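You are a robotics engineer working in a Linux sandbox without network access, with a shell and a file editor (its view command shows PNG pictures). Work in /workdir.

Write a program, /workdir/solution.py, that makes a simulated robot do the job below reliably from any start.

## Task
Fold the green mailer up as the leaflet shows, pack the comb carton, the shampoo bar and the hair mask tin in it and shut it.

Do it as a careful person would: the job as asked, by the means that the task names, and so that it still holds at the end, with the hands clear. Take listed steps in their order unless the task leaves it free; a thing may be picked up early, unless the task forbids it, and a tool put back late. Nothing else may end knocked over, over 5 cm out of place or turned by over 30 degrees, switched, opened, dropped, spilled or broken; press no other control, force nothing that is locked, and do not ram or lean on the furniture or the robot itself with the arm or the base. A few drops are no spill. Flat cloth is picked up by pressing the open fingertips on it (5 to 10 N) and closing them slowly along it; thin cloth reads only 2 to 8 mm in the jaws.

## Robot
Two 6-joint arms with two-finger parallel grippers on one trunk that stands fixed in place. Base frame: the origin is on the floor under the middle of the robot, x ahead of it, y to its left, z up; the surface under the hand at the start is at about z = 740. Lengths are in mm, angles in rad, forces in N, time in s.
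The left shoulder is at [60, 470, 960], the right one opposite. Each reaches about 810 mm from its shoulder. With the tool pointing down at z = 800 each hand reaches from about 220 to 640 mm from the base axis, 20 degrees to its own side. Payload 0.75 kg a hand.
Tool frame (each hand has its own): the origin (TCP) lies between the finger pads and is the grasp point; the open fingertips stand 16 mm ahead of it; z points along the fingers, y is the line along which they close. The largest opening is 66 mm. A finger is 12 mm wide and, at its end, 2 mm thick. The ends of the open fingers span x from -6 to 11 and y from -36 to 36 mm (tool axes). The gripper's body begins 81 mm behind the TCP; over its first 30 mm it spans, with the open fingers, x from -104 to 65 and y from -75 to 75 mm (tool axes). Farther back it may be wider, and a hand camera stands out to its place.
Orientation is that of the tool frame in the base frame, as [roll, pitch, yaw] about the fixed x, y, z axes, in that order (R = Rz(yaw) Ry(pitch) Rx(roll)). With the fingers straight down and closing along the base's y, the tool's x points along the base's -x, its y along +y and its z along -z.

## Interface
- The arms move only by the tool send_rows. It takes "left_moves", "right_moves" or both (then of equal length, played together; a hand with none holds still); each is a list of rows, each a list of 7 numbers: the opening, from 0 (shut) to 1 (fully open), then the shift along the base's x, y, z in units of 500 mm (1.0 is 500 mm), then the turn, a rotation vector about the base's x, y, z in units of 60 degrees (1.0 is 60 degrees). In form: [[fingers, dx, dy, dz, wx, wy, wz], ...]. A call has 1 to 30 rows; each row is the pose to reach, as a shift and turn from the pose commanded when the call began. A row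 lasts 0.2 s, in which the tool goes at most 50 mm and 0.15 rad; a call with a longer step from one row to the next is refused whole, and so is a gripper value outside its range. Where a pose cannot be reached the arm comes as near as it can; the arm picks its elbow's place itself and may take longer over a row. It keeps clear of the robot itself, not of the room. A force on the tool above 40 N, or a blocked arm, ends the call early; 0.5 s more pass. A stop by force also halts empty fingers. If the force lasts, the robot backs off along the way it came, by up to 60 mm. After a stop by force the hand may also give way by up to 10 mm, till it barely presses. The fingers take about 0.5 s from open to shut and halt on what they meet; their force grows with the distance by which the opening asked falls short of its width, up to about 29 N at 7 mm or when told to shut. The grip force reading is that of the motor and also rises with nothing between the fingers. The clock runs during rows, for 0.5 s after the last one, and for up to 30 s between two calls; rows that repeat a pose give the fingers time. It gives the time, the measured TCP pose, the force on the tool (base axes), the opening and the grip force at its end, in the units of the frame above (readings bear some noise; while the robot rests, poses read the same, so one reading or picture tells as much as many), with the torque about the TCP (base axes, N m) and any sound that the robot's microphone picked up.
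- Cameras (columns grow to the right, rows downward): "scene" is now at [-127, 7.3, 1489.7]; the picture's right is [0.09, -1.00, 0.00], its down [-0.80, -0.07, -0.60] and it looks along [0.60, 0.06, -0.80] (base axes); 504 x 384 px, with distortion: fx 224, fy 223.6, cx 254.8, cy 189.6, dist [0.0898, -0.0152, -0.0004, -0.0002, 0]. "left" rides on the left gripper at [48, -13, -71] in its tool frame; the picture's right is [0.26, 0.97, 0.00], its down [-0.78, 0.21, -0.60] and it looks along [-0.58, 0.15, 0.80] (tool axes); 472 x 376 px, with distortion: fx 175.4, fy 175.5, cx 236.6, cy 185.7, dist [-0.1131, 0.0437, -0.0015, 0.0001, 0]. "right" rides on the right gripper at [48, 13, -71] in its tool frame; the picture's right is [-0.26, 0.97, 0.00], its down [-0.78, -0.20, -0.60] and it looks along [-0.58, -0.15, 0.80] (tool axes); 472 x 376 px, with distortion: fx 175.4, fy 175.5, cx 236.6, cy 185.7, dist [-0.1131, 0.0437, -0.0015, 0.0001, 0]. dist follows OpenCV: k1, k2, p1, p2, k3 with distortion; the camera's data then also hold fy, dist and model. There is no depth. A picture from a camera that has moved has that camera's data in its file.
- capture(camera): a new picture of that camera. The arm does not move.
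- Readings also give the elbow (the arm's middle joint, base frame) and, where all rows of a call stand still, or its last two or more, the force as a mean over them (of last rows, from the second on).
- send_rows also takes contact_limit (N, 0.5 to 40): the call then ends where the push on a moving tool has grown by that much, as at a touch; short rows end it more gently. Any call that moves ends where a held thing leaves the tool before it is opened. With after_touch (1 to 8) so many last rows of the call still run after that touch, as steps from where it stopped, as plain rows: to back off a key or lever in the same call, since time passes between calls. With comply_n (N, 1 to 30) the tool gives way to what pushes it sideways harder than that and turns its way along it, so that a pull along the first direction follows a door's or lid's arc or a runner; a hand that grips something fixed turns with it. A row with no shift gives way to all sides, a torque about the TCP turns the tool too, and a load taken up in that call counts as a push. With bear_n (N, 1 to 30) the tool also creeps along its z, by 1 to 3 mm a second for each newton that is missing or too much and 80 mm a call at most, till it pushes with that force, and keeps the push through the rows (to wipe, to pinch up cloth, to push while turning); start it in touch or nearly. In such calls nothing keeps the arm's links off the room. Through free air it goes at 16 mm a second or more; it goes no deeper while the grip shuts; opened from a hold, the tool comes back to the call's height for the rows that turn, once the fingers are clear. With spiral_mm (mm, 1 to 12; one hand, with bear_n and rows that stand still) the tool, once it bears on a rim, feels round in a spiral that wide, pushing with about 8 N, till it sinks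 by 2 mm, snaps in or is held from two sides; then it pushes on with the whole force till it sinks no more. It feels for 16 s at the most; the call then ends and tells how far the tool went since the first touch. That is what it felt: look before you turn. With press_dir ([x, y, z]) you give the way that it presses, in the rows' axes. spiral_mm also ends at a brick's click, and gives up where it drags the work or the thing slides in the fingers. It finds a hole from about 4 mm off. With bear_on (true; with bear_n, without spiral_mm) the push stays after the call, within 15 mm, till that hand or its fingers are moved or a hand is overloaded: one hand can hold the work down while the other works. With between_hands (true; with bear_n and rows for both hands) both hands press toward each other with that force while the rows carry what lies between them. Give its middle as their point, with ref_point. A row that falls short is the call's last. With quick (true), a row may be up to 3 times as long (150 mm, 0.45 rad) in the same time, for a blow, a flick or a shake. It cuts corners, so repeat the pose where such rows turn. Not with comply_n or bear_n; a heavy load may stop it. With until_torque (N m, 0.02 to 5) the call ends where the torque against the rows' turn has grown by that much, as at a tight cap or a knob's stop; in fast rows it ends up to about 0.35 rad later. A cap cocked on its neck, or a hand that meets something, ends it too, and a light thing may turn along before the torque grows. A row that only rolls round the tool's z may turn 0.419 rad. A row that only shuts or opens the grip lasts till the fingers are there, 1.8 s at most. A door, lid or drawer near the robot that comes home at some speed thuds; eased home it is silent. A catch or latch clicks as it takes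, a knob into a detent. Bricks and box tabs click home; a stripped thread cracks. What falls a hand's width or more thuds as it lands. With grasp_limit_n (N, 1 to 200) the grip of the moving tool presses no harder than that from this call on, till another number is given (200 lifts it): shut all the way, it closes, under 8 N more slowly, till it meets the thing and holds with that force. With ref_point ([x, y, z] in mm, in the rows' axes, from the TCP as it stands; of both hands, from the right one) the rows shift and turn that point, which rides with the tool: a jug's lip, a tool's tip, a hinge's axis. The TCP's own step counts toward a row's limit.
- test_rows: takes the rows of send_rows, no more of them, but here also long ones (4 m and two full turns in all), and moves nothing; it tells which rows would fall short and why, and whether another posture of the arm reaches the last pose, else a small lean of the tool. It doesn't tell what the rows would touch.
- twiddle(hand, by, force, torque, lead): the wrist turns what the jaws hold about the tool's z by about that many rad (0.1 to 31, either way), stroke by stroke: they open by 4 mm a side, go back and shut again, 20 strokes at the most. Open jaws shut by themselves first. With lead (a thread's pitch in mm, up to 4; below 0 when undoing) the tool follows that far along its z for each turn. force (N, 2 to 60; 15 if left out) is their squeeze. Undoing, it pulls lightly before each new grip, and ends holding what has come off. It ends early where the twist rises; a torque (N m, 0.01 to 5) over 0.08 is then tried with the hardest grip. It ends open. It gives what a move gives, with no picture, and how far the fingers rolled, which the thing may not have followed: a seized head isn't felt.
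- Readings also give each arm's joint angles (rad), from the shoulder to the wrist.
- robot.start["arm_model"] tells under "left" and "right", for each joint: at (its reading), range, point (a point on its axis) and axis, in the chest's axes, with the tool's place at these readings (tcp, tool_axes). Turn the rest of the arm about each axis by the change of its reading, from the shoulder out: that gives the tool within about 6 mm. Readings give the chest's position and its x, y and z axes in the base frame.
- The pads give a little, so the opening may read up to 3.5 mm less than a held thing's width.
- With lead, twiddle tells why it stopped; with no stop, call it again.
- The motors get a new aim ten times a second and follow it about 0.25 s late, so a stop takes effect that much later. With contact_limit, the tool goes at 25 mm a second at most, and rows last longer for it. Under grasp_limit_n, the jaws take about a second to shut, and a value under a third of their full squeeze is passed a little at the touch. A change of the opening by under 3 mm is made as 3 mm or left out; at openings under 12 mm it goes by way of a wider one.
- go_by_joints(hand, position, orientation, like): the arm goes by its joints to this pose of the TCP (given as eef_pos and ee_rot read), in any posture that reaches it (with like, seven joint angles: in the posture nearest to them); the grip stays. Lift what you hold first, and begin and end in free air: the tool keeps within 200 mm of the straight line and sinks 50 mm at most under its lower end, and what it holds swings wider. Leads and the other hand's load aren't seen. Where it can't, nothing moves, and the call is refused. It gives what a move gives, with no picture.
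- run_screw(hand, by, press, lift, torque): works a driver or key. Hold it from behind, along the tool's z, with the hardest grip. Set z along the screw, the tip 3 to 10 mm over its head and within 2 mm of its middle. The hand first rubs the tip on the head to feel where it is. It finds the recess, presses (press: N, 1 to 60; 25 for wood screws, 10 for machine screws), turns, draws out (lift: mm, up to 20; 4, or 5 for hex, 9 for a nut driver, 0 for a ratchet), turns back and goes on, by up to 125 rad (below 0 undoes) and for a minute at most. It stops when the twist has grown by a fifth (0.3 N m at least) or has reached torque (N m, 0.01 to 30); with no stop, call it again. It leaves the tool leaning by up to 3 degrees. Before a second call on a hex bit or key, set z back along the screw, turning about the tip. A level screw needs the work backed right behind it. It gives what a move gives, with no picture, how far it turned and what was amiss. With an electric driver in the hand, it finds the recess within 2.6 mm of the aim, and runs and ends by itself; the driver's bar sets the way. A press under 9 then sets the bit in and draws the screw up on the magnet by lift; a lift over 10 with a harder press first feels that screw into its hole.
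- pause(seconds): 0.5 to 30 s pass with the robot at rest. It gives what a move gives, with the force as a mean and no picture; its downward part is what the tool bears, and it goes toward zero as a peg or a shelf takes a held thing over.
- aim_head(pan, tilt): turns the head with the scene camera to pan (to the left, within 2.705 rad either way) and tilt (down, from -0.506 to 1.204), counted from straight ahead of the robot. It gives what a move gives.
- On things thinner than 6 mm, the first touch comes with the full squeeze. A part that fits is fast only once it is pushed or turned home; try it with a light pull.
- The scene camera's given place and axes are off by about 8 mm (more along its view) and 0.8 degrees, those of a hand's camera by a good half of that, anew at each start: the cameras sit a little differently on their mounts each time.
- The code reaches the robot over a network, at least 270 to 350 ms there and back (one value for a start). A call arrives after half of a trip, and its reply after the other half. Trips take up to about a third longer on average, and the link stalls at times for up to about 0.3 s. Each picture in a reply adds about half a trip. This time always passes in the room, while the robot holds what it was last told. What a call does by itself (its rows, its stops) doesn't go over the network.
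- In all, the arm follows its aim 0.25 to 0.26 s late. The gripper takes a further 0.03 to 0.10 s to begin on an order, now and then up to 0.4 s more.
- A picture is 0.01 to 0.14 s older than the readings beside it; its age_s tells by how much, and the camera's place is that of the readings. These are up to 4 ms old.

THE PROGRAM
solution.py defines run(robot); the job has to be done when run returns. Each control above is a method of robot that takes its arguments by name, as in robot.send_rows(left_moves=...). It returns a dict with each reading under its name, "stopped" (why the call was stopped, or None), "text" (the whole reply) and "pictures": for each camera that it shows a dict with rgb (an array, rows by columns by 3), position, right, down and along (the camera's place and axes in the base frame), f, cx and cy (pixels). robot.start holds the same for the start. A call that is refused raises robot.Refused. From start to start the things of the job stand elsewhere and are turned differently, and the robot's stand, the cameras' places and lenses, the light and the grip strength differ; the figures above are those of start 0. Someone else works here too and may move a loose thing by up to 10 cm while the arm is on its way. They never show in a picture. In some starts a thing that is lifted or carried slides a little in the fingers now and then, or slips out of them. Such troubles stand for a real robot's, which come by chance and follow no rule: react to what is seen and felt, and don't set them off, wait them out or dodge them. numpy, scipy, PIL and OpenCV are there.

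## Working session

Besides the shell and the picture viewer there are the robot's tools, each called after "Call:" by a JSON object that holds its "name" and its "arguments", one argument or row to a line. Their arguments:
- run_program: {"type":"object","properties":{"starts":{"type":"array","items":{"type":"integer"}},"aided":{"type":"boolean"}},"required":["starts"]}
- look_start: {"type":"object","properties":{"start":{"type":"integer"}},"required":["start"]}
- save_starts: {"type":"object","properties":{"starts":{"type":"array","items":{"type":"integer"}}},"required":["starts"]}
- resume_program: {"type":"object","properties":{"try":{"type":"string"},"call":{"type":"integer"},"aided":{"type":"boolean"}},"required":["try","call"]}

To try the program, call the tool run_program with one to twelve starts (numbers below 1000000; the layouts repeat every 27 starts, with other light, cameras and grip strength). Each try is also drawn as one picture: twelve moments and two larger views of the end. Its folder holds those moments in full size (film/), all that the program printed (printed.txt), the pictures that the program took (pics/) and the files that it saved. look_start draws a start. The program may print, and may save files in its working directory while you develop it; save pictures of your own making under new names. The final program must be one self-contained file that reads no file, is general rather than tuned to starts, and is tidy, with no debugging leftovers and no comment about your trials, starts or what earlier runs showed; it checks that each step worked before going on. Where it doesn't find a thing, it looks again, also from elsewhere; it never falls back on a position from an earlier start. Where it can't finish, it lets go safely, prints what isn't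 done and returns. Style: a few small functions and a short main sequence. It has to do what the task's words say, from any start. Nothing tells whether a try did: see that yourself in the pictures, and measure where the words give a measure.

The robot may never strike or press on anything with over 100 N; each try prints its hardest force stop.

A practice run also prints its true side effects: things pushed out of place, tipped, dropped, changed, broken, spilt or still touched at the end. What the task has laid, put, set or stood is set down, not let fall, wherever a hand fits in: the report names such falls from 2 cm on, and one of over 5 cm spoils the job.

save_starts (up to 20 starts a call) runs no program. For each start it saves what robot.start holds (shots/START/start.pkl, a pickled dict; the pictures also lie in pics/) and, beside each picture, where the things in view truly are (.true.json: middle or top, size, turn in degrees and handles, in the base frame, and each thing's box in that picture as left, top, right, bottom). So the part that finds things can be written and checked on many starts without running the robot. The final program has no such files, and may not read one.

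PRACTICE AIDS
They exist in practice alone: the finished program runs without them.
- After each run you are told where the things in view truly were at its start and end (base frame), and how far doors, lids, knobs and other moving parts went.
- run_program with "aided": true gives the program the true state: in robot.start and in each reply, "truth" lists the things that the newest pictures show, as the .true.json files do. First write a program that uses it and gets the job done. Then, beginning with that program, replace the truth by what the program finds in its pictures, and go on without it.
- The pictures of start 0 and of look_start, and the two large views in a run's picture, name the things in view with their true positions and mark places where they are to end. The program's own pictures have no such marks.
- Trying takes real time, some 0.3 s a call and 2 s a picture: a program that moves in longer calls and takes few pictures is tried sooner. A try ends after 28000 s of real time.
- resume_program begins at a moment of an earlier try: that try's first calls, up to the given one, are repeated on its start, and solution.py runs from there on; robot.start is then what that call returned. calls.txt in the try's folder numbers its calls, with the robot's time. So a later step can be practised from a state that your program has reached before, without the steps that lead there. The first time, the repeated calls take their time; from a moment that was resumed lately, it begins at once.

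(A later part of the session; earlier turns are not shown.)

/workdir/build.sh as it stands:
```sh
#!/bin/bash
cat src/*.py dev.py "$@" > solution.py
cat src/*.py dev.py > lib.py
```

```bash
cd /workdir; cat src/e_job* src/f_walls* src/g_sides*
```

```text
# ------------------------------------------------------- the state of work

def axes(lean, toward, camera):
    """Tool axes: the fingers point down, by lean degrees towards one compass direction; the camera is on another."""
    return rot(Z, toward) @ rot(Y, -lean) @ DOWN @ rot(Z, toward + 180 - camera)


def tip_at(point, R, tip=TIP):
    """The tool's pose with axes R and a fingertip at a point."""
    return pose(np.array(point, float) - R @ tip, R)


def finger(R, way, opening):
    """In the tool's frame, the tip of the finger that lies farther along a direction."""
    return TIP + np.sign(R[:, 1] @ way) * opening / 2 * Y


def through(points, u):
    """The point at 0..1 of a line through evenly timed points."""
    return np.array([np.interp(u, np.linspace(0, 1, len(points)), column) for column in np.transpose(points)])


class Job:
    """Where the mailer and the goods are, how far each crease is bent, and the moves that all steps share."""

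    def __init__(self, rig):
        self.rig, self.angles, self.goods, self.bare = rig, {}, {}, []
        self.box, self.head_error = calibrate(rig)

    def panel(self, name, angles):
        """A panel's pose in the mailer's frame, with some creases at other angles than they have."""
        return panel_poses({**self.angles, **angles})[name]

    def shot(self, camera):
        """A new picture, and the true pose of its camera."""
        picture = self.rig.look(camera)
        if camera == "scene":
            return picture, self.head_error @ camera_pose(picture)
        return picture, true_camera(camera, joints_of(camera, picture), self.rig[camera].errors)

    def locate(self, doubts={}, undone={}):
        """Corrects the mailer's pose and the doubtful angles; takes the undone angles if they fit clearly better."""
        views = [View(*self.shot(hand)) for hand in HANDS]
        fits = [fit_mailer(views, self.box, self.angles, doubts)]
        if undone:
            box, angles, share = fit_mailer(views, self.box, {**self.angles, **undone}, {**doubts, **dict.fromkeys(undone, 10)})
            self.rather(fits[0][2], share, undone, angles)
            fits.append((box, angles, share - 0.08))
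        for camera in ("scene", *HANDS):
            if max(fit[2] for fit in fits) < 0.45:
                guess = search_mailer(*self.shot(camera), self.angles, self.box, 120, 32)
                fits += [] if guess is None else [fit_mailer(views, guess, self.angles, doubts)]
        self.box, self.angles, self.share = max(fits, key=lambda fit: fit[2])
        require(self.share > 0.25, "the mailer is not to be seen in the shape that it should have")

    def travel(self, hand, T, opening):
        self.rig.go({hand: by_joints(self.rig[hand], T)}, speed=200, opening={hand: opening})
        self.rig.settle(hand)

    def hover(self, hand, place, opening, doubts={}):
        """Goes to a pose that place() gives from the mailer's, and follows the mailer if it has moved."""
        for _ in range(3):
            aim = place()
            self.travel(hand, aim, opening)
            self.locate(doubts)
            if apart(aim, place()) < 8:
                return

    def park(self, hand):
        self.rig.go({hand: by_joints(self.rig[hand], parked(hand))}, speed=200)

    def watch(self, hand):
        """Puts a free hand where its camera sees the mailer's side."""
        s = -SIDE[hand]
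        self.travel(hand, self.box @ tip_at([s * 190, -20, 130], axes(20, 90 + s * 50, 90 - s * 40)), 0)

    def press(self, hand, force, rest=1):
        self.rig.go({}, push={hand: [0, 0, -force]}, rest=rest)

    def back_off(self, hand, distance, opening=None):
        self.press(hand, 0, 0)
        if opening is not None:
            self.rig.go({}, opening={hand: opening}, rest=4)
        self.rig.go({hand: self.rig[hand].goal @ pose([0, 0, -distance])})

    def pinch(self, hand, what, thickness=CARD):
        """Shuts the jaws and makes sure that card of that thickness is between them."""
        self.rig.go({}, opening={hand: 0}, rest=4)
        self.rig.run()
        require(-2.2 < self.rig[hand].gap - thickness < 3, f"the {what} is not in the jaws")

    def trace(self, hand, shape, keys, speed, steps=4):
        """Goes through the poses and openings that shape gives along a line of keys."""
        for u in np.linspace(0, 1, steps * (len(keys) - 1) + 1)[1:]:
            T, opening = shape(self, hand, *through(keys, u))
            self.rig.go({hand: T}, speed=speed, opening={hand: opening})

    def carry(self, hand, goal, limit=np.inf, lift=4):
        """Slides the held mailer over the table, with its rim short of a limit ahead."""
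        grip, start = inv(self.box) @ self.rig[hand].goal, self.box

        def way(u):
            box = between(start, goal, u)
            return pose([min(0, limit - apply(box, RIM)[:, 0].max()), 0, lift * min(1, 8 * u, 8 - 8 * u)]) @ box @ grip
        self.rig.go({hand: way}, speed=70, push={hand: [0, 0, 0]})
        self.box = way(1) @ inv(grip)

    def tilt(self, hand, point, axis, degrees, grip):
        """Tips the held mailer about a line of its own frame."""
        self.rig.go({hand: self.box @ pose(point, rot(axis, degrees)) @ pose(-np.array(point, float)) @ grip}, speed=50)


# ------------------------------------------------ the front and back walls
# Card springs back, so each crease is bent well past its place. The right hand holds the mailer by HANDLE.

HANDLE = "right back ear"
STATION_FRONT = flat(370, -50, -142)
FRONT_AXES = axes(50, 55, -35)


def peel_handle(job):
    """One fingertip presses beside the ear's crease, the other lifts its edge by friction. Tells whether it is up."""
    rig = job.rig
    grip = lambda angle, z, shift: raised(job.box @ job.panel(HANDLE, {HANDLE: angle}) @ tip_at(
        [146.5 - shift, 88, 0], axes(2.9, 180, 270), TIP - 30 * Y), z)
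    job.hover(RIGHT, lambda: grip(-1.5, 30, 0), 60)
    top = max(a for a in range(25, 51, 5) if a == 25 or margin(rig[RIGHT].joints(grip(a, 6, 0))) > 0.06)
    rig.go({RIGHT: grip(-1.5, -1, 0)}, speed=40)
    job.press(RIGHT, 11)
    rig.run()
    rig.go({RIGHT: lambda u: grip(mix(-1.5, 2, u), -2, 2 * u)}, speed=4, opening={RIGHT: 40})
    rig.go({RIGHT: lambda u: grip(mix(2, top, u), -2, 2.5)}, speed=60)
    rig.run(grasp_limit_n=7)
    job.note("peeled %d" % top, RIGHT)
    rig.go({RIGHT: grip(top, 6, 2.5)}, opening={RIGHT: rig[RIGHT].gap + 6}, push={RIGHT: [0, 0, 0]}, rest=1)
    rig.go({RIGHT: grip(top / 2, 55, 0)})
    rig.run(grasp_limit_n=200)
    job.angles[HANDLE] = 18
    job.locate({HANDLE: 12})
    return job.angles[HANDLE] > 8


def handle_grip(job, angle):
    return job.box @ job.panel(HANDLE, {HANDLE: angle}) @ tip_at([127, 88, 1.5], axes(90, 180, 270))


def take_handle(job):
    """Slips a finger under the peeled ear, pinches it and stands it up."""
    rig, R = job.rig, axes(50, 180, 270)
    low = lambda x, z: job.box @ tip_at([x, 88, z], R, finger(R, -Z, 28))
    job.travel(RIGHT, low(152, 30), 26)
    rig.go({RIGHT: low(150, 5)}, speed=60)
    rig.go({RIGHT: low(129, 5)}, speed=40, rest=2)
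    rig.go({RIGHT: handle_grip(job, 40)}, speed=20, opening={RIGHT: 0}, rest=2)
    job.pinch(RIGHT, HANDLE)
    if min(rig[RIGHT].joints(handle_grip(job, angle))[4] for angle in range(40, 91, 5)) < 0.3:
        job.carry(RIGHT, slid(job.box, 0, 0, 16), FAR_EDGE)
    rig.go({RIGHT: lambda u: handle_grip(job, mix(40, 90, u))})
    job.angles[HANDLE] = 90


def under_front_wall(job):
    """The right hand tips the blank so that a left finger gets under its front edge; then it holds the floor down."""
    rig, grip = job.rig, inv(job.box) @ job.rig[RIGHT].goal
    low = lambda y, z: job.box @ tip_at([-24, y, z], FRONT_AXES, finger(FRONT_AXES, -Z, 42))
    rig.go({RIGHT: handle_grip(job, 120)}, rest=3)
    rig.go({RIGHT: job.box @ grip})
    job.travel(LEFT, low(-150, 35), 40)
    job.tilt(RIGHT, [0, 300, 0], X, -3.2, grip)
    rig.go({LEFT: low(-148, 4)}, speed=60, rest=2)
    rig.go({LEFT: low(-117, 4)}, speed=50)
    job.tilt(RIGHT, [0, 300, 0], X, 0, grip)
    job.back_off(RIGHT, 45, 24)
    job.angles.update({"front": 10, HANDLE: 59})
    job.box = slid(job.box, -3, 4, 0)
    floor = lambda z: job.box @ tip_at([-12, 45, z], axes(25, -125, -35))
    job.travel(RIGHT, floor(85), 0)
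    rig.go({RIGHT: floor(2)})
    job.press(RIGHT, 17)
    job.locate({"front": 8, HANDLE: 10})


def raise_front_wall(job):
    """The left finger swings the wall up and presses it nearly flat on the floor, so that it stays upright."""
    rig = job.rig

    def arc(angle, opening=22):
        tip = apply(job.panel("front", {"front": angle}), [-24, np.interp(angle, [75, 135], [-117, -123]), -1])
        return job.box @ tip_at(tip, FRONT_AXES, finger(FRONT_AXES, -Z, opening + 2))
    rig.go({LEFT: lambda u: arc(mix(10, 70, u), 40)}, speed=70)
    rig.go({LEFT: arc(75)}, opening={LEFT: 22})
    job.angles["front"] = 70
    job.locate({"front": 10}, {"front": 0})
    require(job.angles["front"] > 40, "the front wall has not come up")
    job.keep()
    rig.go({LEFT: lambda u: arc(mix(75, 135, u))}, speed=70)
    rig.go({LEFT: lambda u: arc(mix(135, 150, u))}, speed=30, rest=1)
    for force in (10, 20, 29):
        rig.go({}, push={LEFT: job.box[:3, :3] @ [0, 0.35 * force, -0.94 * force]}, rest=force // 3)
    job.note("over", RIGHT)
    job.angles.update({"front": 89, "left front ear": -37, "right front ear": -37})
    rig.go({LEFT: lambda u: arc(mix(145, 80, u))}, speed=100, push={LEFT: [0, 0, 0]})
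    job.back_off(LEFT, 70)
    job.back_off(RIGHT, 100)
    job.locate({"front": 6, "left front ear": 8, "right front ear": 8})
    require(job.angles["front"] > 75, "the front wall does not stay up")


def raise_back_wall(job):
    """The right hand swings the wall up by its ear, and goes on holding it; a left finger keeps the blank in place."""
    rig = job.rig
    grip = lambda angle, x=0, z=0: job.box @ pose([x, 0, z]) @ job.panel("back", {"back": angle}) @ tip_at(
        [90, 66, 39], axes(66, -90, 90))
    stop = lambda y, z: job.box @ tip_at([42, y, z], axes(50, 60, -30))
    job.travel(LEFT, stop(-105, 40), 0)
    job.hover(RIGHT, lambda: grip(0, 14, 45) @ pose([0, 0, -20]), 60, {HANDLE: 10})
    rig.go({RIGHT: grip(0, 14), LEFT: stop(-75, 10)}, speed=80)
    rig.go({RIGHT: grip(0), LEFT: stop(-64, 10)}, speed=30, opening={RIGHT: 30})
    job.pinch(RIGHT, HANDLE)
    job.angles.update({"back": 45, HANDLE: 90})
    rig.go({RIGHT: lambda u: grip(45 * u)}, speed=60, rest=2)
    job.note("back 45", RIGHT)
    job.back_off(LEFT, 100)
    swing_back(job, 70, 5)
    swing_back(job, 91, 10)
    job.note("back 92", RIGHT, LEFT)
    swing_back(job, 46, 0)


def swing_back(job, angle, force):
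    """Turns the back wall by its held ear, and presses the mailer on the table."""
    wall = lambda angle: job.box @ job.panel("back", {"back": angle})
    start = job.angles["back"]
    grip = inv(wall(start)) @ job.rig[RIGHT].goal
    job.rig.go({RIGHT: lambda u: wall(mix(start, angle, u)) @ grip}, speed=70, push={RIGHT: [0, 0, -min(force, 7)]})
    job.press(RIGHT, force)
    job.angles["back"] = angle


def raise_walls(job):
    require(any(peel_handle(job) for _ in range(4)), "the ear could not be lifted off the table")
    take_handle(job)
    job.carry(RIGHT, STATION_FRONT, FAR_EDGE)
    job.locate()
    under_front_wall(job)
    raise_front_wall(job)
    job.keep()
    raise_back_wall(job)
    job.keep()


# ------------------------------------------------- the ears and side walls

STATION = {LEFT: flat(382, -60, -119), RIGHT: flat(385, 20, -78)}
# Pushing the left back ear in: its angle, the tip's height, and the tool's lean, heading and camera side.
SWEEP = np.array([(0, 35, 52, 20, 172), (28, 35, 50, 30, 163), (50, 35, 41, 40, 150), (75, 35, 34, 50, 135),
                  (100, 36, 30, 60, 120), (130, 38, 30, 72, 105), (165, 40, 38, 78, 95)], float)


def fold_back_ear(job, hand):
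    """Shut fingertips push the ear in from under the lid's wing. Tells whether it has stayed in."""
    rig, s, ear = job.rig, -SIDE[hand], hand + " back ear"

    def at(angle, out=0):
        height, lean, *ways = (np.interp(angle, SWEEP[:, 0], column) for column in SWEEP.T[1:])
        point = apply(job.panel(ear, {ear: angle}), [s * (132 + out), 59 + height, -5])
        return job.box @ tip_at(point, axes(lean, *(90 + s * (90 - np.array(ways)))))
    before = job.angles.get(ear, 0)
    job.travel(hand, raised(at(before - 16, 25), 40), 0)
    rig.go({hand: at(before - 16)})
    for start, end, wall, force in ((before - 16, 65, 92, 22), (65, 110, 82, 4), (110, 165, 92, 22)):
        if hand == LEFT:
            swing_back(job, wall, force)
        job.angles[ear] = end
        rig.go({hand: lambda u: at(mix(start, end, u))}, speed=70, rest=7 if end == 165 else 1)
    job.note("ear 165", hand)
    job.angles[ear] = 92
    rig.go({hand: lambda u: at(mix(165, 110, u))})
    rig.go({hand: raised(at(105), 60)})
    job.locate({"back": 3}, {ear: min(before, 50)})
    return job.angles[ear] > 70


def fold_front_ear(job, hand):
    """Pinches the ear from above and turns it in; then it draws the front wall upright by it."""
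    rig, ear = job.rig, hand + " front ear"
    grip = lambda angle, up=0: raised(job.box @ job.panel(ear, {ear: angle}) @ tip_at(
        [-SIDE[hand] * 129, -110, 1.5], rot(Z, SIDE[hand] * 11) @ axes(90, 90, 0)), up)
    job.hover(hand, lambda: grip(job.angles[ear], 45), 44, {ear: 8, "front": 3})
    start, front = job.angles[ear], job.angles["front"]
    rig.go({hand: grip(start)}, speed=60)
    job.pinch(hand, ear)
    job.angles[ear] = 85
    rig.go({hand: lambda u: grip(mix(start, 162, u))}, rest=7)
    job.note("ear 162", hand)
    rig.go({hand: lambda u: grip(mix(162, 85, u))})
    job.angles["front"] = 92
    rig.go({hand: grip(85)}, speed=40)
    job.pinch(hand, ear)
    rig.go({}, opening={hand: 14}, rest=2)
    rig.go({hand: grip(85, 45)})
    job.angles["front"] = front
    job.note("done", hand)


def fold_ears(job, hand):
    require(any(fold_back_ear(job, hand) for _ in range(2)), f"the {hand} back ear does not stay in")
    if hand == LEFT:
        swing_back(job, 50, 2)
    fold_front_ear(job, hand)


def at_side(job, hand, x, z, lean, opening):
    """The tool with its inner fingertip x out from the middle and z high, leaning outwards; and its opening."""
    s = -SIDE[hand]
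    R = rot(X, 8) @ axes(lean, 90 + 90 * s, 90 - s * np.interp(lean, [0, 30, 43], [0, 35, 90]))
    return job.box @ tip_at([s * x, -10, z], R, finger(R, -s * X, opening)), opening


def curl_side(job, hand):
    """The other hand tips the mailer; the fingers get under the side, stand it up and bend it over the ears."""
    rig, s, other = job.rig, -SIDE[hand], HANDS[hand == LEFT]
    grip = inv(job.box) @ rig[other].goal
    arc = [(96 + r * cos(angle), r * sin(angle), 43, 0)
           for angle, r in ((12, 132), (28, 126), (42, 110), (55, 85), (68, 62), (80, 58), (92, 55))]
    job.travel(hand, *at_side(job, hand, 262, 45, 43, 0))
    job.tilt(other, [-s * 93, 0, 0], Y, -s * 5, grip)
    job.trace(hand, at_side, [(262, 45, 43, 0), (258, 5, 43, 0), (230, 5, 43, 0), arc[0]], 50, 1)
    job.tilt(other, [-s * 93, 0, 0], Y, 0, grip)
    job.angles[hand + " outer"] = 90
    job.trace(hand, at_side, arc, 100, 3)
    job.note("outer", hand)
    job.trace(hand, at_side, [arc[-1], (100, 112, 34, 0), (98, 114, 30, 64)], 100)
    job.angles.update({hand + " top": 65, hand + " inner": 14, hand + " front ear": 90, hand + " back ear": 90})
    job.trace(hand, at_side, [(98, 114, 30, 64), (75, 110, 28, 64), (52, 97, 25, 64), (38, 80, 22, 64)], 100, 3)
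    job.keep()


def lock_side(job, hand):
    """The jaws bring the inner wall against the outer one, and push it down with a light grip till its tabs click."""
    rig = job.rig
    job.locate({"back": 3, hand + " outer": 3, hand + " top": 5, hand + " inner": 5})
    job.trace(hand, at_side, [(38, 80, 22, 64), (58, 82, 18, 42), (59, 66, 12, 39), (61, 57, 8, 36)], 60, 3)
    job.note("bent", hand)
    job.trace(hand, at_side, [(61, 57, 8, 36), (52, 42, 4, 45), (53, 26, 0, 44), (62, 20, 0, 35), (72, 20, 0, 24)], 80, 3)
    job.note("closed", hand)
    rig.heard = ""
    for force in (200, 6, 200, 4):
        rig.go({hand: at_side(job, hand, 82, 22, 0, 13)[0]}, speed=30, opening={hand: 13}, push={hand: [0, 0, 0]}, rest=3)
        rig.run(grasp_limit_n=200)
        job.note("at 13", hand)
        rig.squeeze(hand, force)
        job.note("gripped", hand)
        rig.go({hand: at_side(job, hand, 84, 17, 0, 9)[0]}, speed=20, push={hand: [0, 0, -13]}, rest=6)
        with suppress(Stopped):
            rig.run()
        job.note("pushed", hand)
        if rig.heard.count("click") >= 2:
            break
    job.back_off(hand, 95, 30)
    rig.run(grasp_limit_n=200)
    job.angles.update({hand + " outer": 90, hand + " top": 85, hand + " inner": 95})
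    job.travel(hand, on_side(job, hand, 105), 0)
    job.locate({"back": 2}, {hand + " outer": 48, hand + " top": 40, hand + " inner": 70})
    require(job.angles[hand + " outer"] > 80, f"the {hand} wall's tabs do not hold")
    job.keep()


def on_side(job, hand, z):
    return job.box @ tip_at([-SIDE[hand] * 86, -8, z], axes(20, 90, 90 + 90 * SIDE[hand]))


def press_side(job, hand):
    """Shut fingertips press a side wall's tabs all the way home."""
    job.hover(hand, lambda: on_side(job, hand, 105), 0)
    job.rig.go({hand: on_side(job, hand, 75)}, speed=40)
    job.press(hand, 18, 6)
    with suppress(Stopped):
        job.rig.run()
    job.rig.go({hand: on_side(job, hand, 105)}, push={hand: [0, 0, 0]})
    job.note("off", hand)


def fold_left_side(job):
    """The right hand holds the back wall, and leans it back where the lid's wing is in the way."""
    job.carry(RIGHT, STATION[LEFT], lift=6)
    job.watch(LEFT)
    swing_back(job, 92, 22)
    job.locate({}, {"back": 20})
    require(job.angles["back"] > 80, "the back wall has not come up")
    fold_ears(job, LEFT)
    swing_back(job, 80, 4)
    job.locate({"back": 4})
    job.keep()
    curl_side(job, LEFT)
    swing_back(job, 90, 12)
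    lock_side(job, LEFT)
    press_side(job, LEFT)
    job.keep()


def fold_right_side(job):
    """The left hand takes the mailer over, by its finished wall."""
    job.hover(LEFT, lambda: at_side(job, LEFT, 73.5, 105, 0, 30)[0], 30, {HANDLE: 10})
    job.rig.go({LEFT: at_side(job, LEFT, 73.5, 22, 0, 30)[0]}, speed=70)
    job.pinch(LEFT, "left wall", WALL)
    job.back_off(RIGHT, 70, 16)
    job.angles[HANDLE] = 62
    job.locate({"back": 4, HANDLE: 10})
    job.carry(LEFT, STATION[LEFT], lift=2)
    job.press(LEFT, 10)
    job.locate()
    fold_ears(job, RIGHT)
    job.keep()
    job.park(RIGHT)
    job.carry(LEFT, STATION[RIGHT])
    job.press(LEFT, 6)
    job.watch(RIGHT)
    job.locate({"back": 3})
    curl_side(job, RIGHT)
    lock_side(job, RIGHT)
    job.angles.update({"front": 89, "back": 89})
    job.park(RIGHT)
    job.carry(LEFT, STATION_LID)
    job.back_off(LEFT, 90, 30)
    job.watch(LEFT)
    press_side(job, RIGHT)
    job.keep()
```

```bash
cd /workdir; cat src/h_pack* src/i_lid* src/j_main*
```

```text
# -------------------------------------------------------- moving the goods

HOVER, CARRY = 60, 32
HUB = [(340, 0), (370, -35), (310, -30), (310, 30), (390, 10)]
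STORE = [(x, y) for y in (-640, -770, -705) for x in (350, 480)]
OUTSIDE = np.vstack([HULL] + [[2.5 + x * (5 + 0.28 * d), y * out, 16 - d] for d in (0, 10, 20, 35, 55)
                              for out in (33, 35 + 0.44 * d) for x in (-1, 0, 1) for y in (-1, 1)])


def find(job, name, hand):
    """Looks for a good on the table with the head's camera, then with a hand's from two sides."""
    for camera, roll in (("scene", 0), ("scene", 90), (hand, 0), (hand, 90)):
        if camera == hand or roll:
            middle = job.goods.get(name, flat(430, 150, 0))[:3, 3]
            T = view_pose(job.rig[hand], middle, 330, 10, 0, roll * SIDE[hand])
            job.travel(hand, parked(hand) if T is None or camera != hand else T, OPEN)
        found = find_good(name, *job.shot(camera))
        if found is not None:
            job.goods[name] = found
            return
    raise Failed(f"the {name} was not found")


def clearance(job, T, name):
    """How far the open hand at T stays from the other goods, the robot's stand and the table's far side."""
    points = apply(T, OUTSIDE)
    high = points[points[:, 2] > TABLE + 40]
    gaps = [high[high[:, 2] < 860, 0].min(initial=999) - 195, max(640, T[0, 3] + 90) - high[:, 0].max()]
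    for other in job.goods.keys() - {name}:
        beside = abs(apply(inv(job.goods[other]), points)) - np.multiply(GOODS[other], [0.5, 0.5, 1])
        gaps.append(np.linalg.norm(np.maximum(beside, 0), axis=1).min())
    return min(gaps)


def level_way(arm, start, grip, goal):
    """The tool's path that carries a thing straight and level, turning it the way that the joints allow."""
    a, b = arm.joints(start @ grip), arm.joints(goal @ grip)
    heading = lambda u: (true_tool(arm.name, mix(a, b, u), arm.errors) @ inv(grip))[:3, 0]
    return lambda u: raised(pose(mix(start[:3, 3], goal[:3, 3], u), frame(Z, heading(u))) @ grip, CARRY)


def plan_move(job, hand, name, goals, grips):
    """The best (pose of the good, grip, goal) for moving it in one go; or None."""
    arm = job.rig[hand]

    def cost(T):
        room = min(margin(arm.joints(raised(T, z))) for z in (0, HOVER))
        gap = clearance(job, T, name) if room > 0.05 else 0
        return np.inf if gap < 2 else -60 * min(room, 0.5) - 2 * min(gap, 14)
    sources, plans = [slid(job.goods[name], 0, 0, yaw) for yaw in range(0, 360, 20 if name == TIN else 180)], []
    for lean, shift in grips:
        grip = tip_at([shift, 0, 10], axes(lean, 180, 0), TIP - 5 * Z)
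        ends = [(cost(goal @ grip) + 0.05 * apart(pose(goals[0][:3, 3]), pose(goal[:3, 3])), goal) for goal in goals]
        for source in sources:
            price, roll = cost(source @ grip) + 0.3 * abs(lean) + 0.5 * shift, arm.joints(source @ grip)[5]
            plans += [(price + more + 2 * abs(arm.joints(goal @ grip)[5] - roll), source, grip, goal)
                      for more, goal in ends if price + more < np.inf]
    for _, *plan in sorted(plans, key=lambda plan: plan[0]):
        way = level_way(arm, *plan)
        if min(margin(arm.joints(way(u))) for u in np.linspace(0, 1, 12)) > 0.05:
            return plan
    return None


def holds(job, hand, name):
    job.rig.run()
    return -7 < job.rig[hand].gap - GOODS[name][1] < 5


def grasp(job, hand, name, T):
    """Comes down to T, takes the good gently and lifts it. Tells whether it is held."""
    rig = job.rig
    rig.go({hand: by_joints(rig[hand], raised(T, HOVER))})
    rig.go({hand: raised(T, 25)}, speed=70)
    rig.go({hand: T}, speed=50, rest=1)
    rig.squeeze(hand, 8)
    rig.go({hand: raised(T, CARRY)}, speed=70, rest=2)
    job.note("lifted " + name)
    return holds(job, hand, name)


def pick(job, hand, name, goals, grips):
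    """Takes a good so that it can be set down at one of the goals. Gives the plan, or None if there is none."""
    aside = 0
    for _ in range(7):
        plan = plan_move(job, hand, name, goals, grips)
        if plan is None:
            job.park(hand)
            return None
        source, grip, goal = plan
        job.travel(hand, between(raised(source @ grip, HOVER), parked(hand), aside), OPEN)
        seen = find_good(name, *job.shot(hand), source[:2, 3], (140, 140))
        job.seen(name, seen)
        if seen is None:
            find(job, name, hand)
            aside = (aside + 0.1) % 0.3
            continue
        job.goods[name] = seen
        seen = pose(seen[:3, 3], source[:3, :3]) if name == TIN else min(
            (seen, slid(seen, 0, 0, 180)), key=lambda T: apart(T, source))
        if apart(seen, source) < 8 and grasp(job, hand, name, seen @ grip):
            return seen, grip, goal
    raise Failed(f"the {name} could not be picked up")


def set_down(job, hand, name, goal, grip, spare):
    """Tells whether the good was still in the jaws when it got there."""
    job.rig.go({hand: goal @ grip}, speed=50, rest=2)
    held = holds(job, hand, name)
    job.note("down " + name)
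    job.rig.go({}, opening={hand: min(OPEN, GOODS[name][1] + spare)}, rest=3)
    job.rig.run(grasp_limit_n=200)
    return held


def shift(job, hand, name, spots, leans=(0, 12, -12, 25, -25, 35, 45)):
    """Moves a good to one of some spots on the table. Tells whether this hand can."""
    goals = [pose([*spot, TABLE + 2], rot(Z, yaw)) for spot in spots for yaw in range(0, 360, 20)]
    grips = [(lean, along) for lean in leans for along in (0, 25)[:1 + (name == COMB)]]
    for _ in range(4):
        plan = pick(job, hand, name, goals, grips)
        if plan is None:
            return False
        _, grip, goal = plan
        job.rig.go({hand: level_way(job.rig[hand], *plan)}, speed=150)
        done = holds(job, hand, name) and set_down(job, hand, name, goal, grip, 14)
        job.rig.go({hand: raised(goal @ grip, HOVER)})
        job.park(hand)
        if done:
            job.goods[name] = raised(goal, -2)
            return True
        find(job, name, hand)
    raise Failed(f"the {name} keeps slipping from the fingers")


def draw_near(job, name):
    """Drags a good that cannot be gripped towards the nearer shoulder, with the fingertips on its top."""
    rig, hand = job.rig, LEFT if job.goods[name][1, 3] > 0 else RIGHT

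    def touch(good, nearer):
        top = apply(good, GOODS[name][2] * Z)
        away = (top - shoulder(hand)) * [1, 1, 0]
        lean = np.interp(np.linalg.norm(away) - nearer, [560, 700], [15, 44])
        return tip_at(top - nearer * unit(away), leaning(hand, top, lean))
    job.travel(hand, raised(touch(job.goods[name], 30), HOVER), 16)
    seen = find_good(name, *job.shot(hand), job.goods[name][:2, 3], (20, 20))
    if seen is not None:
        far = np.clip(np.linalg.norm((seen[:3, 3] - shoulder(hand))[:2]) - 565, 40, 100)
        rig.go({hand: raised(touch(seen, 6), 20)})
        rig.go({hand: touch(seen, 6)}, speed=30)
        job.press(hand, 5, 4)
        rig.go({hand: lambda u: touch(seen, 6 + far * u)}, speed=40, rest=2)
        job.note("dragged", hand)
        job.back_off(hand, HOVER)
    job.park(hand)
    find(job, name, hand)


def free_of_goods(job, spots, name, distance):
    return [spot for spot in spots if all(np.linalg.norm(job.goods[other][:2, 3] - spot) > distance
                                          for other in job.goods.keys() - {name})]


def store(job, name, spots):
    """Brings a good to one of some spots on the right; the left hand fetches what the right one cannot reach."""
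    spots = free_of_goods(job, spots, name, 125)[:2]
    for _ in range(4):
        if shift(job, RIGHT, name, spots, (0, 12, -12, 25, -25)):
            return
        if job.goods[name][1, 3] > -200 and not job.angles:
            shift(job, LEFT, name, free_of_goods(job, HUB, name, 110))
        if shift(job, RIGHT, name, spots):
            return
        draw_near(job, name)
    raise Failed(f"the {name} cannot be reached")


def set_aside(job):
    """Moves the goods out of the way of the folding, to bare table."""
    for name in GOODS:
        find(job, name, LEFT)
    picture, camera = job.shot("scene")
    wood, patch = colour_mask(picture, "wood"), grid(np.linspace(-70, 70, 8), np.linspace(-70, 70, 8), [TABLE])
    job.bare = [spot for spot in STORE if sample(wood, project(picture, camera, patch + [*spot, 0])).mean() > 0.9]
    for name in sorted(GOODS, key=lambda name: np.linalg.norm(job.goods[name][:2, 3] - HUB[0])):
        store(job, name, job.bare)
    job.keep()


def put_in(job, name, height, plan):
    """Carries a held good in over the right wall and sets it down. Tells whether it is in the box."""
    rig, (source, grip, goal) = job.rig, plan
    goal = inv(job.box) @ goal
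    at = lambda x, y, z: job.box @ pose([x, y, z], goal[:3, :3])
    rig.go({RIGHT: level_way(rig[RIGHT], source, grip, at(245, -50, 0))}, speed=150)
    rig.go({RIGHT: at(235, -50, 88) @ grip})
    rig.settle(RIGHT)
    job.locate()
    if not holds(job, RIGHT, name):
        return False
    rig.go({RIGHT: at(0, -28, 88) @ grip}, rest=1)
    job.note("over", RIGHT, LEFT)
    held = holds(job, RIGHT, name)
    if held:
        held = set_down(job, RIGHT, name, job.box @ goal, grip, 6)
        rig.go({RIGHT: at(0, goal[1, 3], height + 22) @ grip}, speed=50)
        rig.go({RIGHT: at(0, -28, 88) @ grip}, speed=70)
    job.inside(name, height)
    inside = held or height_in_box(job, name, (height, CARD)) is not None
    rig.go({RIGHT: at(235, -50, 88) @ grip}, speed=150)
    return inside


def height_in_box(job, name, heights):
    """The height, of some, at which the hands' cameras see a good lie in the box; or None."""
    for hand in (RIGHT, LEFT):
        shot = job.shot(hand)
        for height in heights:
            seen = find_good(name, *shot, job.box[:2, 3], (70, 70), TABLE + height)
            if seen is not None and (abs(apply(inv(job.box), seen[:3, 3])[:2]) < [70, 45]).all():
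                return height
    return None


def pack_good(job, name, height):
    """Sets a good in the middle of the box, on what lies there up to a height."""
    y, over, yaws, lean = (-5, 3, (0, 180), 0) if name == COMB else (-2, 1, (90,), -12)
    for _ in range(5):
        goals = [job.box @ pose([0, y, height + over], rot(Z, yaw)) for yaw in yaws]
        plan = pick(job, RIGHT, name, goals, [(lean, 0)])
        if plan is None:
            store(job, name, job.bare)
        elif put_in(job, name, height, plan):
            return
        else:
            job.park(RIGHT)
            find(job, name, RIGHT)
    raise Failed(f"the {name} could not be brought into the box")


def pack(job):
    height = CARD
    for name in GOODS:
        pack_good(job, name, height)
        height += GOODS[name][2]
    for hand in HANDS:
        job.park(hand)
    job.keep()


# ----------------------------------------------------------------- the lid

STATION_LID = flat(405, -15, -90)


def hold_wall(job, hand):
    grip = lambda out: job.box @ tip_at([-SIDE[hand] * 88.5, -30, 54], axes(26, 90, 90)) @ pose([0, 0, -out])
    job.hover(hand, lambda: grip(65), 36)
    job.rig.go({hand: grip(0)}, speed=60)
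    job.pinch(hand, hand + " wall", WALL)
    job.press(hand, 10)


def crease_tuck(job):
    """Bends the tuck by its right edge, only so far that it will bear on the front wall and keep the lid shut."""
    rig = job.rig
    grip = lambda angle, out=0: job.box @ job.panel("tuck", {"tuck": angle}) @ tip_at(
        [51, 270, 1.5], axes(90, 210, 120)) @ pose([0, 0, -out])
    job.travel(RIGHT, grip(0, 60), 50)
    rig.go({RIGHT: grip(0)}, speed=60)
    job.pinch(RIGHT, "tuck")
    job.angles["tuck"] = 63
    rig.go({RIGHT: lambda u: grip(120 * u)}, rest=6)
    rig.go({RIGHT: lambda u: grip(mix(120, 65, u))})
    job.pinch(RIGHT, "tuck")
    rig.go({}, opening={RIGHT: 20}, rest=2)
    rig.go({RIGHT: grip(65, 70)})
    job.note("tuck", RIGHT)


def at_wing(job, hand, angle, out=0):
    """The tool, from the side, with its front fingertip on a wing and the other behind the lid; and its opening."""
    s, wing = -SIDE[hand], hand + " wing"
    tip = apply(job.panel(wing, {wing: angle}), [s * 128, 184, -1.5])
    R, opening = axes(75, 90 + 90 * s, 90 + 90 * s), np.clip(64 - tip[1] + (175 - angle) / 6, 0, OPEN)
    return job.box @ tip_at(tip, R, finger(R, -Y, opening)) @ pose([0, 0, -out]), opening


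def fold_wing(job, hand):
    """A finger sweeps the wing round; then the jaws squeeze it against the lid. Tells whether they had it."""
    job.travel(hand, *at_wing(job, hand, -25, 50))
    job.trace(hand, at_wing, [(-25, 50), (-25, 0)], 70, 1)
    job.trace(hand, at_wing, [(-25,), (175,)], 70, 20)
    job.rig.go({}, opening={hand: 0}, rest=9)
    job.rig.run()
    folded = 5.5 < job.rig[hand].gap < 14
    job.note("flat", hand)
    job.trace(hand, at_wing, [(175,), (95,)], 120, 8)
    job.angles[hand + " wing"] = 96 * folded
    job.trace(hand, at_wing, [(95, 0), (95, 60)], 120, 1)
    job.note("free", hand)
    return folded


def over_lid(job, hand, panel, y, angles, pitch, way, opening, up):
    """The tool with one fingertip on the outside of the lid or the tuck; and its opening."""
    tip = apply(job.panel(panel, angles), [20, y, -1.5]) + up * Z
    R = rot(X, pitch) @ axes(20, 180, 0)
    return job.box @ tip_at(tip, R, finger(R, way, opening)), opening


def astride_tuck(job, hand, lid, tuck, r, up):
    """One fingertip is on the tuck, r from its crease, and one on the lid."""
    pitch = np.interp(lid, [30, 45, 58, 66], [0, 17, 28, 33])
    opening = min(OPEN, (r * sin(tuck) + 3) / cos(lid - pitch))
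    return over_lid(job, hand, "tuck", 245 + r, {"lid": lid, "tuck": tuck}, pitch, -Y, opening, up)


def on_lid(job, hand, lid, pitch, opening, up):
    return over_lid(job, hand, "lid", 207, {"lid": lid}, pitch, Y, opening, up)


def press_lid(job):
    """The jaws come down astride the tuck, steer it in behind the front wall, and press the lid home."""
    lid, tuck = np.clip(job.angles.get("lid", 0), 0, 58), job.angles["tuck"]
    keys = [(max(lid, key[0]), *key[1:]) for key in (
        (0, tuck, 46, 30), (0, tuck, 46, 0), (5, 95, 44, 0), (15, 124, 41, 0), (30, 126, 38, 0), (45, 126, 38, 0),
        (58, 126, 38, 0), (66, 124, 37, 0))]
    job.travel(RIGHT, *astride_tuck(job, RIGHT, *keys[0]))
    job.trace(RIGHT, astride_tuck, keys[:2], 50)
    job.press(RIGHT, 5)
    job.trace(RIGHT, astride_tuck, keys[1:], 40)
    job.press(RIGHT, 5, 2)
    job.note("lid 66 124", RIGHT)
    job.trace(RIGHT, on_lid, [(66, 33, 40, 0), (68, 10, OPEN, 0)], 40)
    job.trace(RIGHT, on_lid, [(68, 10, OPEN, 0), (90, 10, OPEN, 0)], 30, 8)
    job.press(RIGHT, 12, 8)
    job.press(RIGHT, 0)
    job.trace(RIGHT, on_lid, [(90, 10, OPEN, 0), (90, 10, OPEN, 60)], 40, 1)
    job.park(RIGHT)


def shut_lid(job):
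    """Tells whether the lid has stayed shut."""
    job.locate({"tuck": 4, "lid": 4})
    job.keep()
    press_lid(job)
    job.angles.update({"lid": 91, "tuck": 89})
    job.locate({"lid": 3}, {"lid": 45, "tuck": 68})
    return job.angles["lid"] > 83


def shut(job):
    for hand, other in ((RIGHT, LEFT), (LEFT, RIGHT)):
        hold_wall(job, other)
        if hand == RIGHT:
            crease_tuck(job)
            job.park(RIGHT)
        require(any(fold_wing(job, hand) for _ in range(2)), f"the {hand} wing could not be folded")
        job.back_off(other, 80, 30)
        job.park(other)
        job.park(hand)
    job.keep()
    job.travel(LEFT, job.box @ tip_at([-230, -40, 122], axes(85, 0, 0)), OPEN)
    require(any(shut_lid(job) for _ in range(3)), "the lid does not stay shut")
    job.park(LEFT)
    job.rig.run()
    job.note("end", "scene")


# ----------------------------------------------------------- main sequence

STEPS = [("setting the goods aside", set_aside), ("raising the front and back walls", raise_walls),
         ("folding the left side", fold_left_side), ("folding the right side", fold_right_side),
         ("packing the goods", pack), ("shutting the lid", shut)]


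def let_go(rig, hand):
    """Lowers a held good till it stands, opens the jaws, and takes the hand out of the way."""
    arm = rig[hand]
    if arm.opening == 0 and arm.gap > 30:
        with suppress(Stopped):
            rig.go({hand: raised(arm.goal, TABLE + 22 - arm.goal[2, 3])}, speed=40)
            rig.run(contact_limit=8)
    rig.go({}, opening={hand: min(OPEN, arm.gap + 12)}, rest=4)
    rig.go({hand: arm.goal @ pose([0, 0, -90])})
    rig.go({hand: by_joints(arm, parked(hand))})
    rig.run()


def run(robot):
    rig, steps = Rig(robot), list(STEPS)
    try:
        job = Job(rig)
        while steps:
            steps[0][1](job)
            steps.pop(0)
        print("The mailer is folded, packed and shut.")
    except (Failed, robot.Refused) as trouble:
        print(f"Stopped: {trouble}. Not done: {', '.join(name for name, _ in steps)}.")
        for hand in HANDS:
            rig.forget()
            with suppress(Failed, robot.Refused):
                let_go(rig, hand)
```

```bash
cd /workdir; cat dev.py; cat an.py; cat dry.py | head -60
```

```text
# ---- development helpers
np.set_printoptions(precision=1,suppress=True,linewidth=200)
import pickle, base64, zlib, traceback, sys
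class Spy:
    """Counts calls, logs replies and truth."""
    def __init__(s,robot,n=0):
        s.r=robot; s.start=robot.start; s.Refused=robot.Refused; s.n=n; s.log=[]; s.truth={}; s.note(robot.start); s.t=robot.start.get('t',0)
    def note(s,o):
        for t in o.get('truth') or []: s.truth[t['name'].replace('green mailer ','')]=dict(t,n=s.n)
    def __getattr__(s,name):
        f=getattr(s.r,name)
        def call(**k):
            o=f(**k); s.n+=1; s.note(o); s.t=o.get('t',s.t)
            s.log.append((s.n,name,k,o))
            if name=='send_rows':
                extra=[l for l in o['text'].split('\n') if not l.startswith(('t:','left_','right_','chest','head','left joints allow','right joints allow'))]
                if extra: print('   [%d]'%s.n,extra)
            return o
        return call
SHORT={'front wall':'F','back wall':'B','left front ear':'lfe','right front ear':'rfe','left back ear':'lbe','right back ear':'rbe','left outer wall':'LO','left wall top':'LT','left inner wall':'LI','right outer wall':'RO','right wall top':'RT','right inner wall':'RI','lid':'lid','left lid wing':'lw','right lid wing':'rw','tuck flap':'tuck'}
OUT=[]
def say(*a):
    OUT.append(' '.join(str(x) for x in a)); print(*a)
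def tell(rig,label='',cams=(),B=None):
    rig.run(); r=rig.robot; n0=r.n
    for c in cams: rig.look(c)
    T=r.truth; m=T.get('green mailer')
    s='[%d %.0fs] %s '%(r.n,r.t,label)
    if m: s+='box%s %d t%d%s | '%([int(v) for v in m['centre']],m['yaw'],m['tilt'],'' if m['n']>=n0 else '?')
    s+=' '.join('%s%d'%(v,T[k]['now']) for k,v in SHORT.items() if k in T and T[k]['n']>=n0 and abs(T[k]['now'])>=1)
    for sd,a in (('left','L'),('right','R')):
        v=[T.get(sd+k) for k in (' outer wall',' wall top',' inner wall')]
        if all(v) and min(t['n'] for t in v)>=n0 and sum(t['now'] for t in v)>250:
            o,t,i=np.cumsum([t['now'] for t in v]); s+=' %stab%.1f/%.1f'%(a,93+71*cos(o)+7*cos(t)+70*cos(i),1.5+71*sin(o)+7*sin(t)+70*sin(i))
    if B is not None and m:
        for g in GOODS:
            t=T.get(g)
            if t and t['n']>n0 and np.hypot(*np.subtract(t['centre'],m['centre'])[:2])<110: s+=' %s%s t%d'%(g[:4],apply(inv(flat(*m['centre'][:2],m['yaw'])),t['centre']).astype(int),t['tilt'])
    for h in HANDS:
        a=rig[h]
        if a.tool[2,3]<950: s+=' | %s %s e%s F%s g%.0f'%(h[0],np.round(apply(inv(B) if B is not None else np.eye(4),apply(a.tool,TIPDEV))).astype(int),np.round((inv(B)[:3,:3] if B is not None else np.eye(3))@diff(a.goal,a.tool)[:3]).astype(int),np.round(a.force).astype(int),a.gap)
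    say(s)
TIPDEV=np.array([2.5,0,16.])
STATES={}
def keep(rig,**k):
    rig.run(); r=rig.robot; rig.robot=None; rep=rig.reply; rig.reply=None
    STATES[r.n]=pickle.dumps(dict(rig=rig,**k)); rig.robot=r; rig.reply=rep; say('KEPT at call',r.n)
class _U(pickle.Unpickler):
    def find_class(s,m,n): return globals()[n] if n in ('Rig','Arm','Survey','Mailer','Job') else super().find_class(m,n)
def dev(robot,fn):
    import io
    sys.modules.setdefault(__name__,type(sys)(__name__)).__dict__.update({k:v for k,v in globals().items() if isinstance(v,type)})
    st=globals().get('RESUME')
    spy=Spy(robot,st[0] if st else 0)
    try:
        if st:
            k=_U(io.BytesIO(zlib.decompress(base64.b64decode(st[1])))).load(); k['rig'].robot=spy; k['rig'].reply=robot.start; fn(**k)
        else: fn(Rig(spy))
    except Exception: say('EXC',str(sys.exc_info()[1])[:90],[(f.name,f.lineno) for f in traceback.extract_tb(sys.exc_info()[2])[2:]])
    pickle.dump(STATES,open('states.pkl','wb')); pickle.dump(spy.log,open('log.pkl','wb')); open('out.txt','w').write('\n'.join(OUT)+'\n')
    print('\n'*3000)

DRY=False
def _note(self,label,*cams):
    tell(self.rig,label,cams,self.box)
LONG={'front':'front wall','back':'back wall','tuck':'tuck flap','lid':'lid'}
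for _s in ('left','right'): LONG.update({_s+' front ear':_s+' front ear',_s+' back ear':_s+' back ear',_s+' outer':_s+' outer wall',_s+' top':_s+' wall top',_s+' inner':_s+' inner wall',_s+' wing':_s+' lid wing'})
_real_locate=Job.locate
def _locate(self,doubts={},undone={}):
    if DRY: return True
    B0=self.box; n0=self.rig.robot.n; self.alt=''; _real_locate(self,doubts,undone); T=self.rig.robot.truth; m=T.get('green mailer')
    s='   [%d] moved %s fit%.2f'%(self.rig.robot.n,local(B0,self.box)[[0,1,5]],self.share)
    if m and m['n']>n0 and hasattr(self,'gauge'): s+=' err%s'%local(self.gauge@flat(m['centre'][0],m['centre'][1],m['yaw']),self.box)[[0,1,5]]
    for n in {**doubts,**undone}: t=T.get(LONG[n]); s+=' %s %.0f(%s)'%(SHORT[LONG[n]],self.angles[n],'%.0f'%t['now'] if t and t['n']>n0 else '?')
    say(s+self.alt)
def _rather(self,a,b,undone,angles): self.alt=' ALT %+.2f '%(b-a)+' '.join('%s%.0f'%(SHORT[LONG[n]],angles[n]) for n in undone)
Job.rather=_rather
def _inside(self,name,h):
    if not DRY: say('   inside',name,height_in_box(self,name,(h,CARD)))
Job.inside=_inside
Arm.tool=property(lambda s:true_tool(s.name,s.q,s.errors))
_read=Arm.read
def _rd(s,r): _read(s,r); s.force=np.array(r[s.name+'_wrist_force'])
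Arm.read=_rd
def newjob(rig):
    j=Job(rig)
    rig.look('scene'); m=rig.robot.truth['green mailer']; j.gauge=j.box@inv(flat(m['centre'][0],m['centre'][1],m['yaw'])); say('gauge',local(flat(m['centre'][0],m['centre'][1],m['yaw']),j.box)[[0,1,5]],'t',rig.robot.t)
    return j
def _seen(self,name,G):
    if DRY: return
    t=self.rig.robot.truth.get(name); s='   [%d] %s '%(self.rig.robot.n,name)
    if G is None: s+='NOT SEEN'
    else:
        s+='moved %s'%diff(self.goods[name],G)[:2]
        if t and t['n']>=self.rig.robot.n: e=diff(self.gauge@flat(*t['centre'][:2],t['yaw']),G); s+=' err%s %.0f'%(e[:2],0 if name==TIN else (e[5]+90)%180-90)
    say(s)
Job.seen=_seen
Job.note=_note; Job.locate=_locate
Job.keep=lambda s:keep(s.rig,j=s)
# an.py [RUN] : one compact story per start
import sys,glob,re
run=sys.argv[1] if len(sys.argv)>1 else sorted(glob.glob('runs/*'))[-1][5:8]
def val(l,k):
    m=re.search(r'(?<![A-Za-z])'+k+r'(-?\d+)',l.split('|')[1] if '|' in l else ''); return m[1] if m else '_'
for d in sorted(glob.glob(f'runs/{run}_*')):
    try: L=open(d+'/out.txt').read().splitlines()
    except Exception: print(d,'no log'); continue
    o=[]; errs=[]; sh=[]
    for l in L:
        m=re.match(r'\[(\d+) (\d+)s\] (.*?) box',l)
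        if m:
            lab=m[3]; keys={'peeled':'rbe','over':'F','back 92':'B F','ear 110':'lbe rbe','ear 165':'lbe rbe','done':'lfe rfe','outer':'LO RO B','pushed':'LT RT','off':'LT RT','tuck':'tuck','free':'lw rw','lid 66 124':'lid tuck','end':'lid tuck F lw rw'}
            k=keys.get(lab) or keys.get(lab.split()[0] if lab.startswith('peeled') else '')
            if lab=='over' and 'LO' in l: k=None
            if k: o.append(lab.replace(' ','')+':'+'/'.join(val(l,x) for x in k.split()))
            if lab in('flat','gripped','pushed'): o.append('g'+'/'.join(re.findall(r' g(\d+)',l))+(' F'+'/'.join(re.findall(r'F\[.*?(-?\d+)\]',l)) if lab=='pushed' else ''))
            if lab.startswith('tuck'): o.append(' '.join(re.findall(r'(?:comb|sham|hair)\[.*?\] t\d+',l)).replace('  ',' ').replace('[ ','['))
        m=re.search(r'\[(\d+)\] moved (\[.*?\]).*fit([\d.]+)(?: err(\[.*?\]))?',l)
        if m:
            f=lambda s:max(abs(float(x)) for x in s[1:-1].split())
            if float(m[3])<0.5 or f(m[2])>12 or (m[4] and f(m[4])>5): o.append('{%s mv%.0f fit%s err%s}'%(m[1],f(m[2]),m[3],'%.0f'%f(m[4]) if m[4] else '?'))
        if 'ALT' in l: o.append('A'+re.search(r'ALT (\S+)',l)[1].replace('0.','.'))
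        if l.startswith('   inside'): o.append('in:'+l.split()[-1])
        if 'NOT SEEN' in l or l.startswith('EXC'): o.append('\n  '+l.strip()[:260])
    extra=[l.strip()[:150] for l in open(d+'/printed.txt') if re.match(r'   \[\d+\] \[',l) and 'left the tool' not in l and 'heard: click' not in l]
    print(d[5:],' '.join(o),'kept',re.findall(r'KEPT at call (\d+)','\n'.join(L))[-4:],*extra[:4])
# dry.py exp.py [RUN CALL]: plays an experiment on an ideal robot and reports the least clearances
import sys,pickle,glob,io
src=''.join(open(f).read() for f in sorted(glob.glob('src/*.py'))+['dev.py',sys.argv[1]]); open('/tmp/dry_src.py','w').write(src); exec(compile(src,'/tmp/dry_src.py','exec'))
h=open('hand.py').read(); exec(h[h.index('def boxpts'):])
from scipy.spatial import cKDTree
DRY=True; require=lambda *a:None
import json
def ideal(n):
    d={}
    for f in glob.glob(f'shots/{n}/pics/*.true.json'):
        t=json.load(open(f)); d.update({x['name']:x for x in (t if isinstance(t,list) else t.get('things',t))})
    class R: start=pickle.load(open(f'shots/{n}/start.pkl','rb'))
    rig=Rig(R); j=Job.__new__(Job); j.rig=rig; j.angles={}; P=lambda t:flat(*t['centre'][:2],t['yaw'])
    for h in HANDS: rig[h].q=rig[h].aim=inverse(h,parked(h))
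    j.box=P(d['green mailer']); j.goods={g:P(d[g]) for g in GOODS if g in d}; j.head_error=np.eye(4)
    return dict(rig=rig,j=j)
def _dn(s,n,f=draw_near):
    f(s,n); G=s.goods[n]; a=(G[:3,3]-shoulder(LEFT))*[1,1,0]; s.goods[n]=pose(-unit(a)*np.clip(np.linalg.norm(a)-565,40,100))@G; print("DRAG",end=" ")
draw_near=_dn; Rig.squeeze=lambda s,h,f:setattr(s[h],'opening',0)
find=lambda s,n,h:None; holds=lambda s,h,n:True; Job.shot=lambda s,c:(None,None)
find_good=lambda name,*a:JOB[0].goods[name]; colour_mask=lambda *a:np.ones((9,9)); project=lambda p,c,x:x[:,:2]*0+3
k={}
LOW={}; WORST=[9,'']; ROWS=[0]; ANG={}; 
def dry_run(self,**o):
    q,self.queue=self.queue,[]; ROWS[0]+=len(q)
    for row in q:
        P={}
        for h in HANDS:
            T=true_tool(h,row[h][0],self[h].errors); H=handpts(row[h][1]); p=P[h]=apply(T,np.vstack(list(H.values()))); m=(p[:,2]>780)&(p[:,2]<850)
            for n,v in ((h[0]+'.margin',_margin(row[h][0])*100),(h[0]+'.plat',p[m,0].min(initial=999)),(h[0]+'.far',-p[:,0].max()),(h[0]+'.low',apply(T,np.vstack([H[k] for k in('rail','mount','cam')]))[:,2].min()-740)): LOW[n]=min(LOW.get(n,1e9),v)
            if _margin(row[h][0])<min(.15,WORST[0]): WORST[:]=_margin(row[h][0]),h[0]+str(np.degrees(row[h][0]).astype(int))
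        LOW['hh']=min(LOW.get('hh',1e9),cKDTree(P[LEFT]).query(P[RIGHT][::3])[0].min())
    for h in HANDS: self[h].q=self[h].aim.copy()
Rig.run=dry_run; Rig.look=lambda s,c:s.run()
_margin=margin
JOB=[k.get('j')]; _ji=Job.__init__
def ji(s,*a): _ji(s,*a); JOB[0]=s
Job.__init__=ji; _go=Rig.go; HIT={}
def go(self,paths,*a,**kw):
    n0=len(self.queue); _go(self,paths,*a,**kw); j=JOB[0]
    if j is None: return
    for h in HANDS:
        if h not in paths: continue
        if not globals().get('NOHIT'):
          for c in [c for row in self.queue[n0:][::-2] for c in clear(inv(j.box)@true_tool(h,row[h][0],self[h].errors),self[h].opening,j.angles,lim=10) if not c.startswith('fing') or not any(w in c for w in('ear','outer','top','inner'))]:
            n,v=c.rsplit(' ',1); 
            if h in paths and len(paths)==1: HIT[h[0]+'.'+n]=min(HIT.get(h[0]+'.'+n,99),int(v))
Rig.go=go
def tell(rig,label='',cams=(),B=None):
    rig.run(); bad={k:int(v) for k,v in LOW.items() if v<{'margin':5,'plat':195,'far':-700,'low':20,'hh':30}[k.split('.')[-1]]}
    bad.update(HIT); HIT.clear()
    if bad: print('%5.0fs'%(ROWS[0]*.2),label,bad,WORST[1])
    WORST[:]=9,''
    LOW.clear()
def keep(rig,**k): tell(rig,'keep')
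say=lambda *a: print(*a) if not str(a[0]).startswith('  ') else None
if sys.argv[2]=='L': KS=[(n,lambda n=n:ideal(n)) for n in map(int,sys.argv[3:] or range(27))]
else: KS=[(0,lambda:_U(io.BytesIO(pickle.load(open(glob.glob(f'runs/{sys.argv[2]}*')[0]+'/states.pkl','rb'))[int(sys.argv[3])])).load())]
for n,f in KS:
    k=f(); JOB[0]=k['j']; ROWS[0]=0
```

```bash
cd /workdir; cat sub.py; cat go.sh; cat res.py; cat lo.sh; grep -n 'note(\|keep()\|\.seen(\|\.inside(\|rather(' src/*.py | wc -l
```

```text
def sub(f,a,b):
    s=open(f).read(); assert s.count(a)==1,(f,a,s.count(a)); open(f,'w').write(s.replace(a,b))
#!/bin/bash
# go.sh exp RUN CALL
./build.sh $1.py && python3 res.py $2 $3
# res.py RUN CALL : appends the kept state to solution.py
import sys,pickle,base64,zlib,glob
d=glob.glob('/workdir/runs/'+sys.argv[1]+'*')[0]
S=pickle.load(open(d+'/states.pkl','rb')); n=int(sys.argv[2])
open('/workdir/solution.py','a').write('\nRESUME=(%d,%r)\n'%(n,base64.b64encode(zlib.compress(S[n]))))
print(d)
#!/bin/bash
# lo.sh [pattern to cut] : the newest run's log, short
d=$(ls -d runs/* | tail -1); grep -v KEPT $d/out.txt | sed -E "s/ (${1:-zzz})-?[0-9]+//g; s/\[ +/[/g; s/  +/ /g; ${2:-s/zzz//}" | cut -c1-${3:-200}
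39
```

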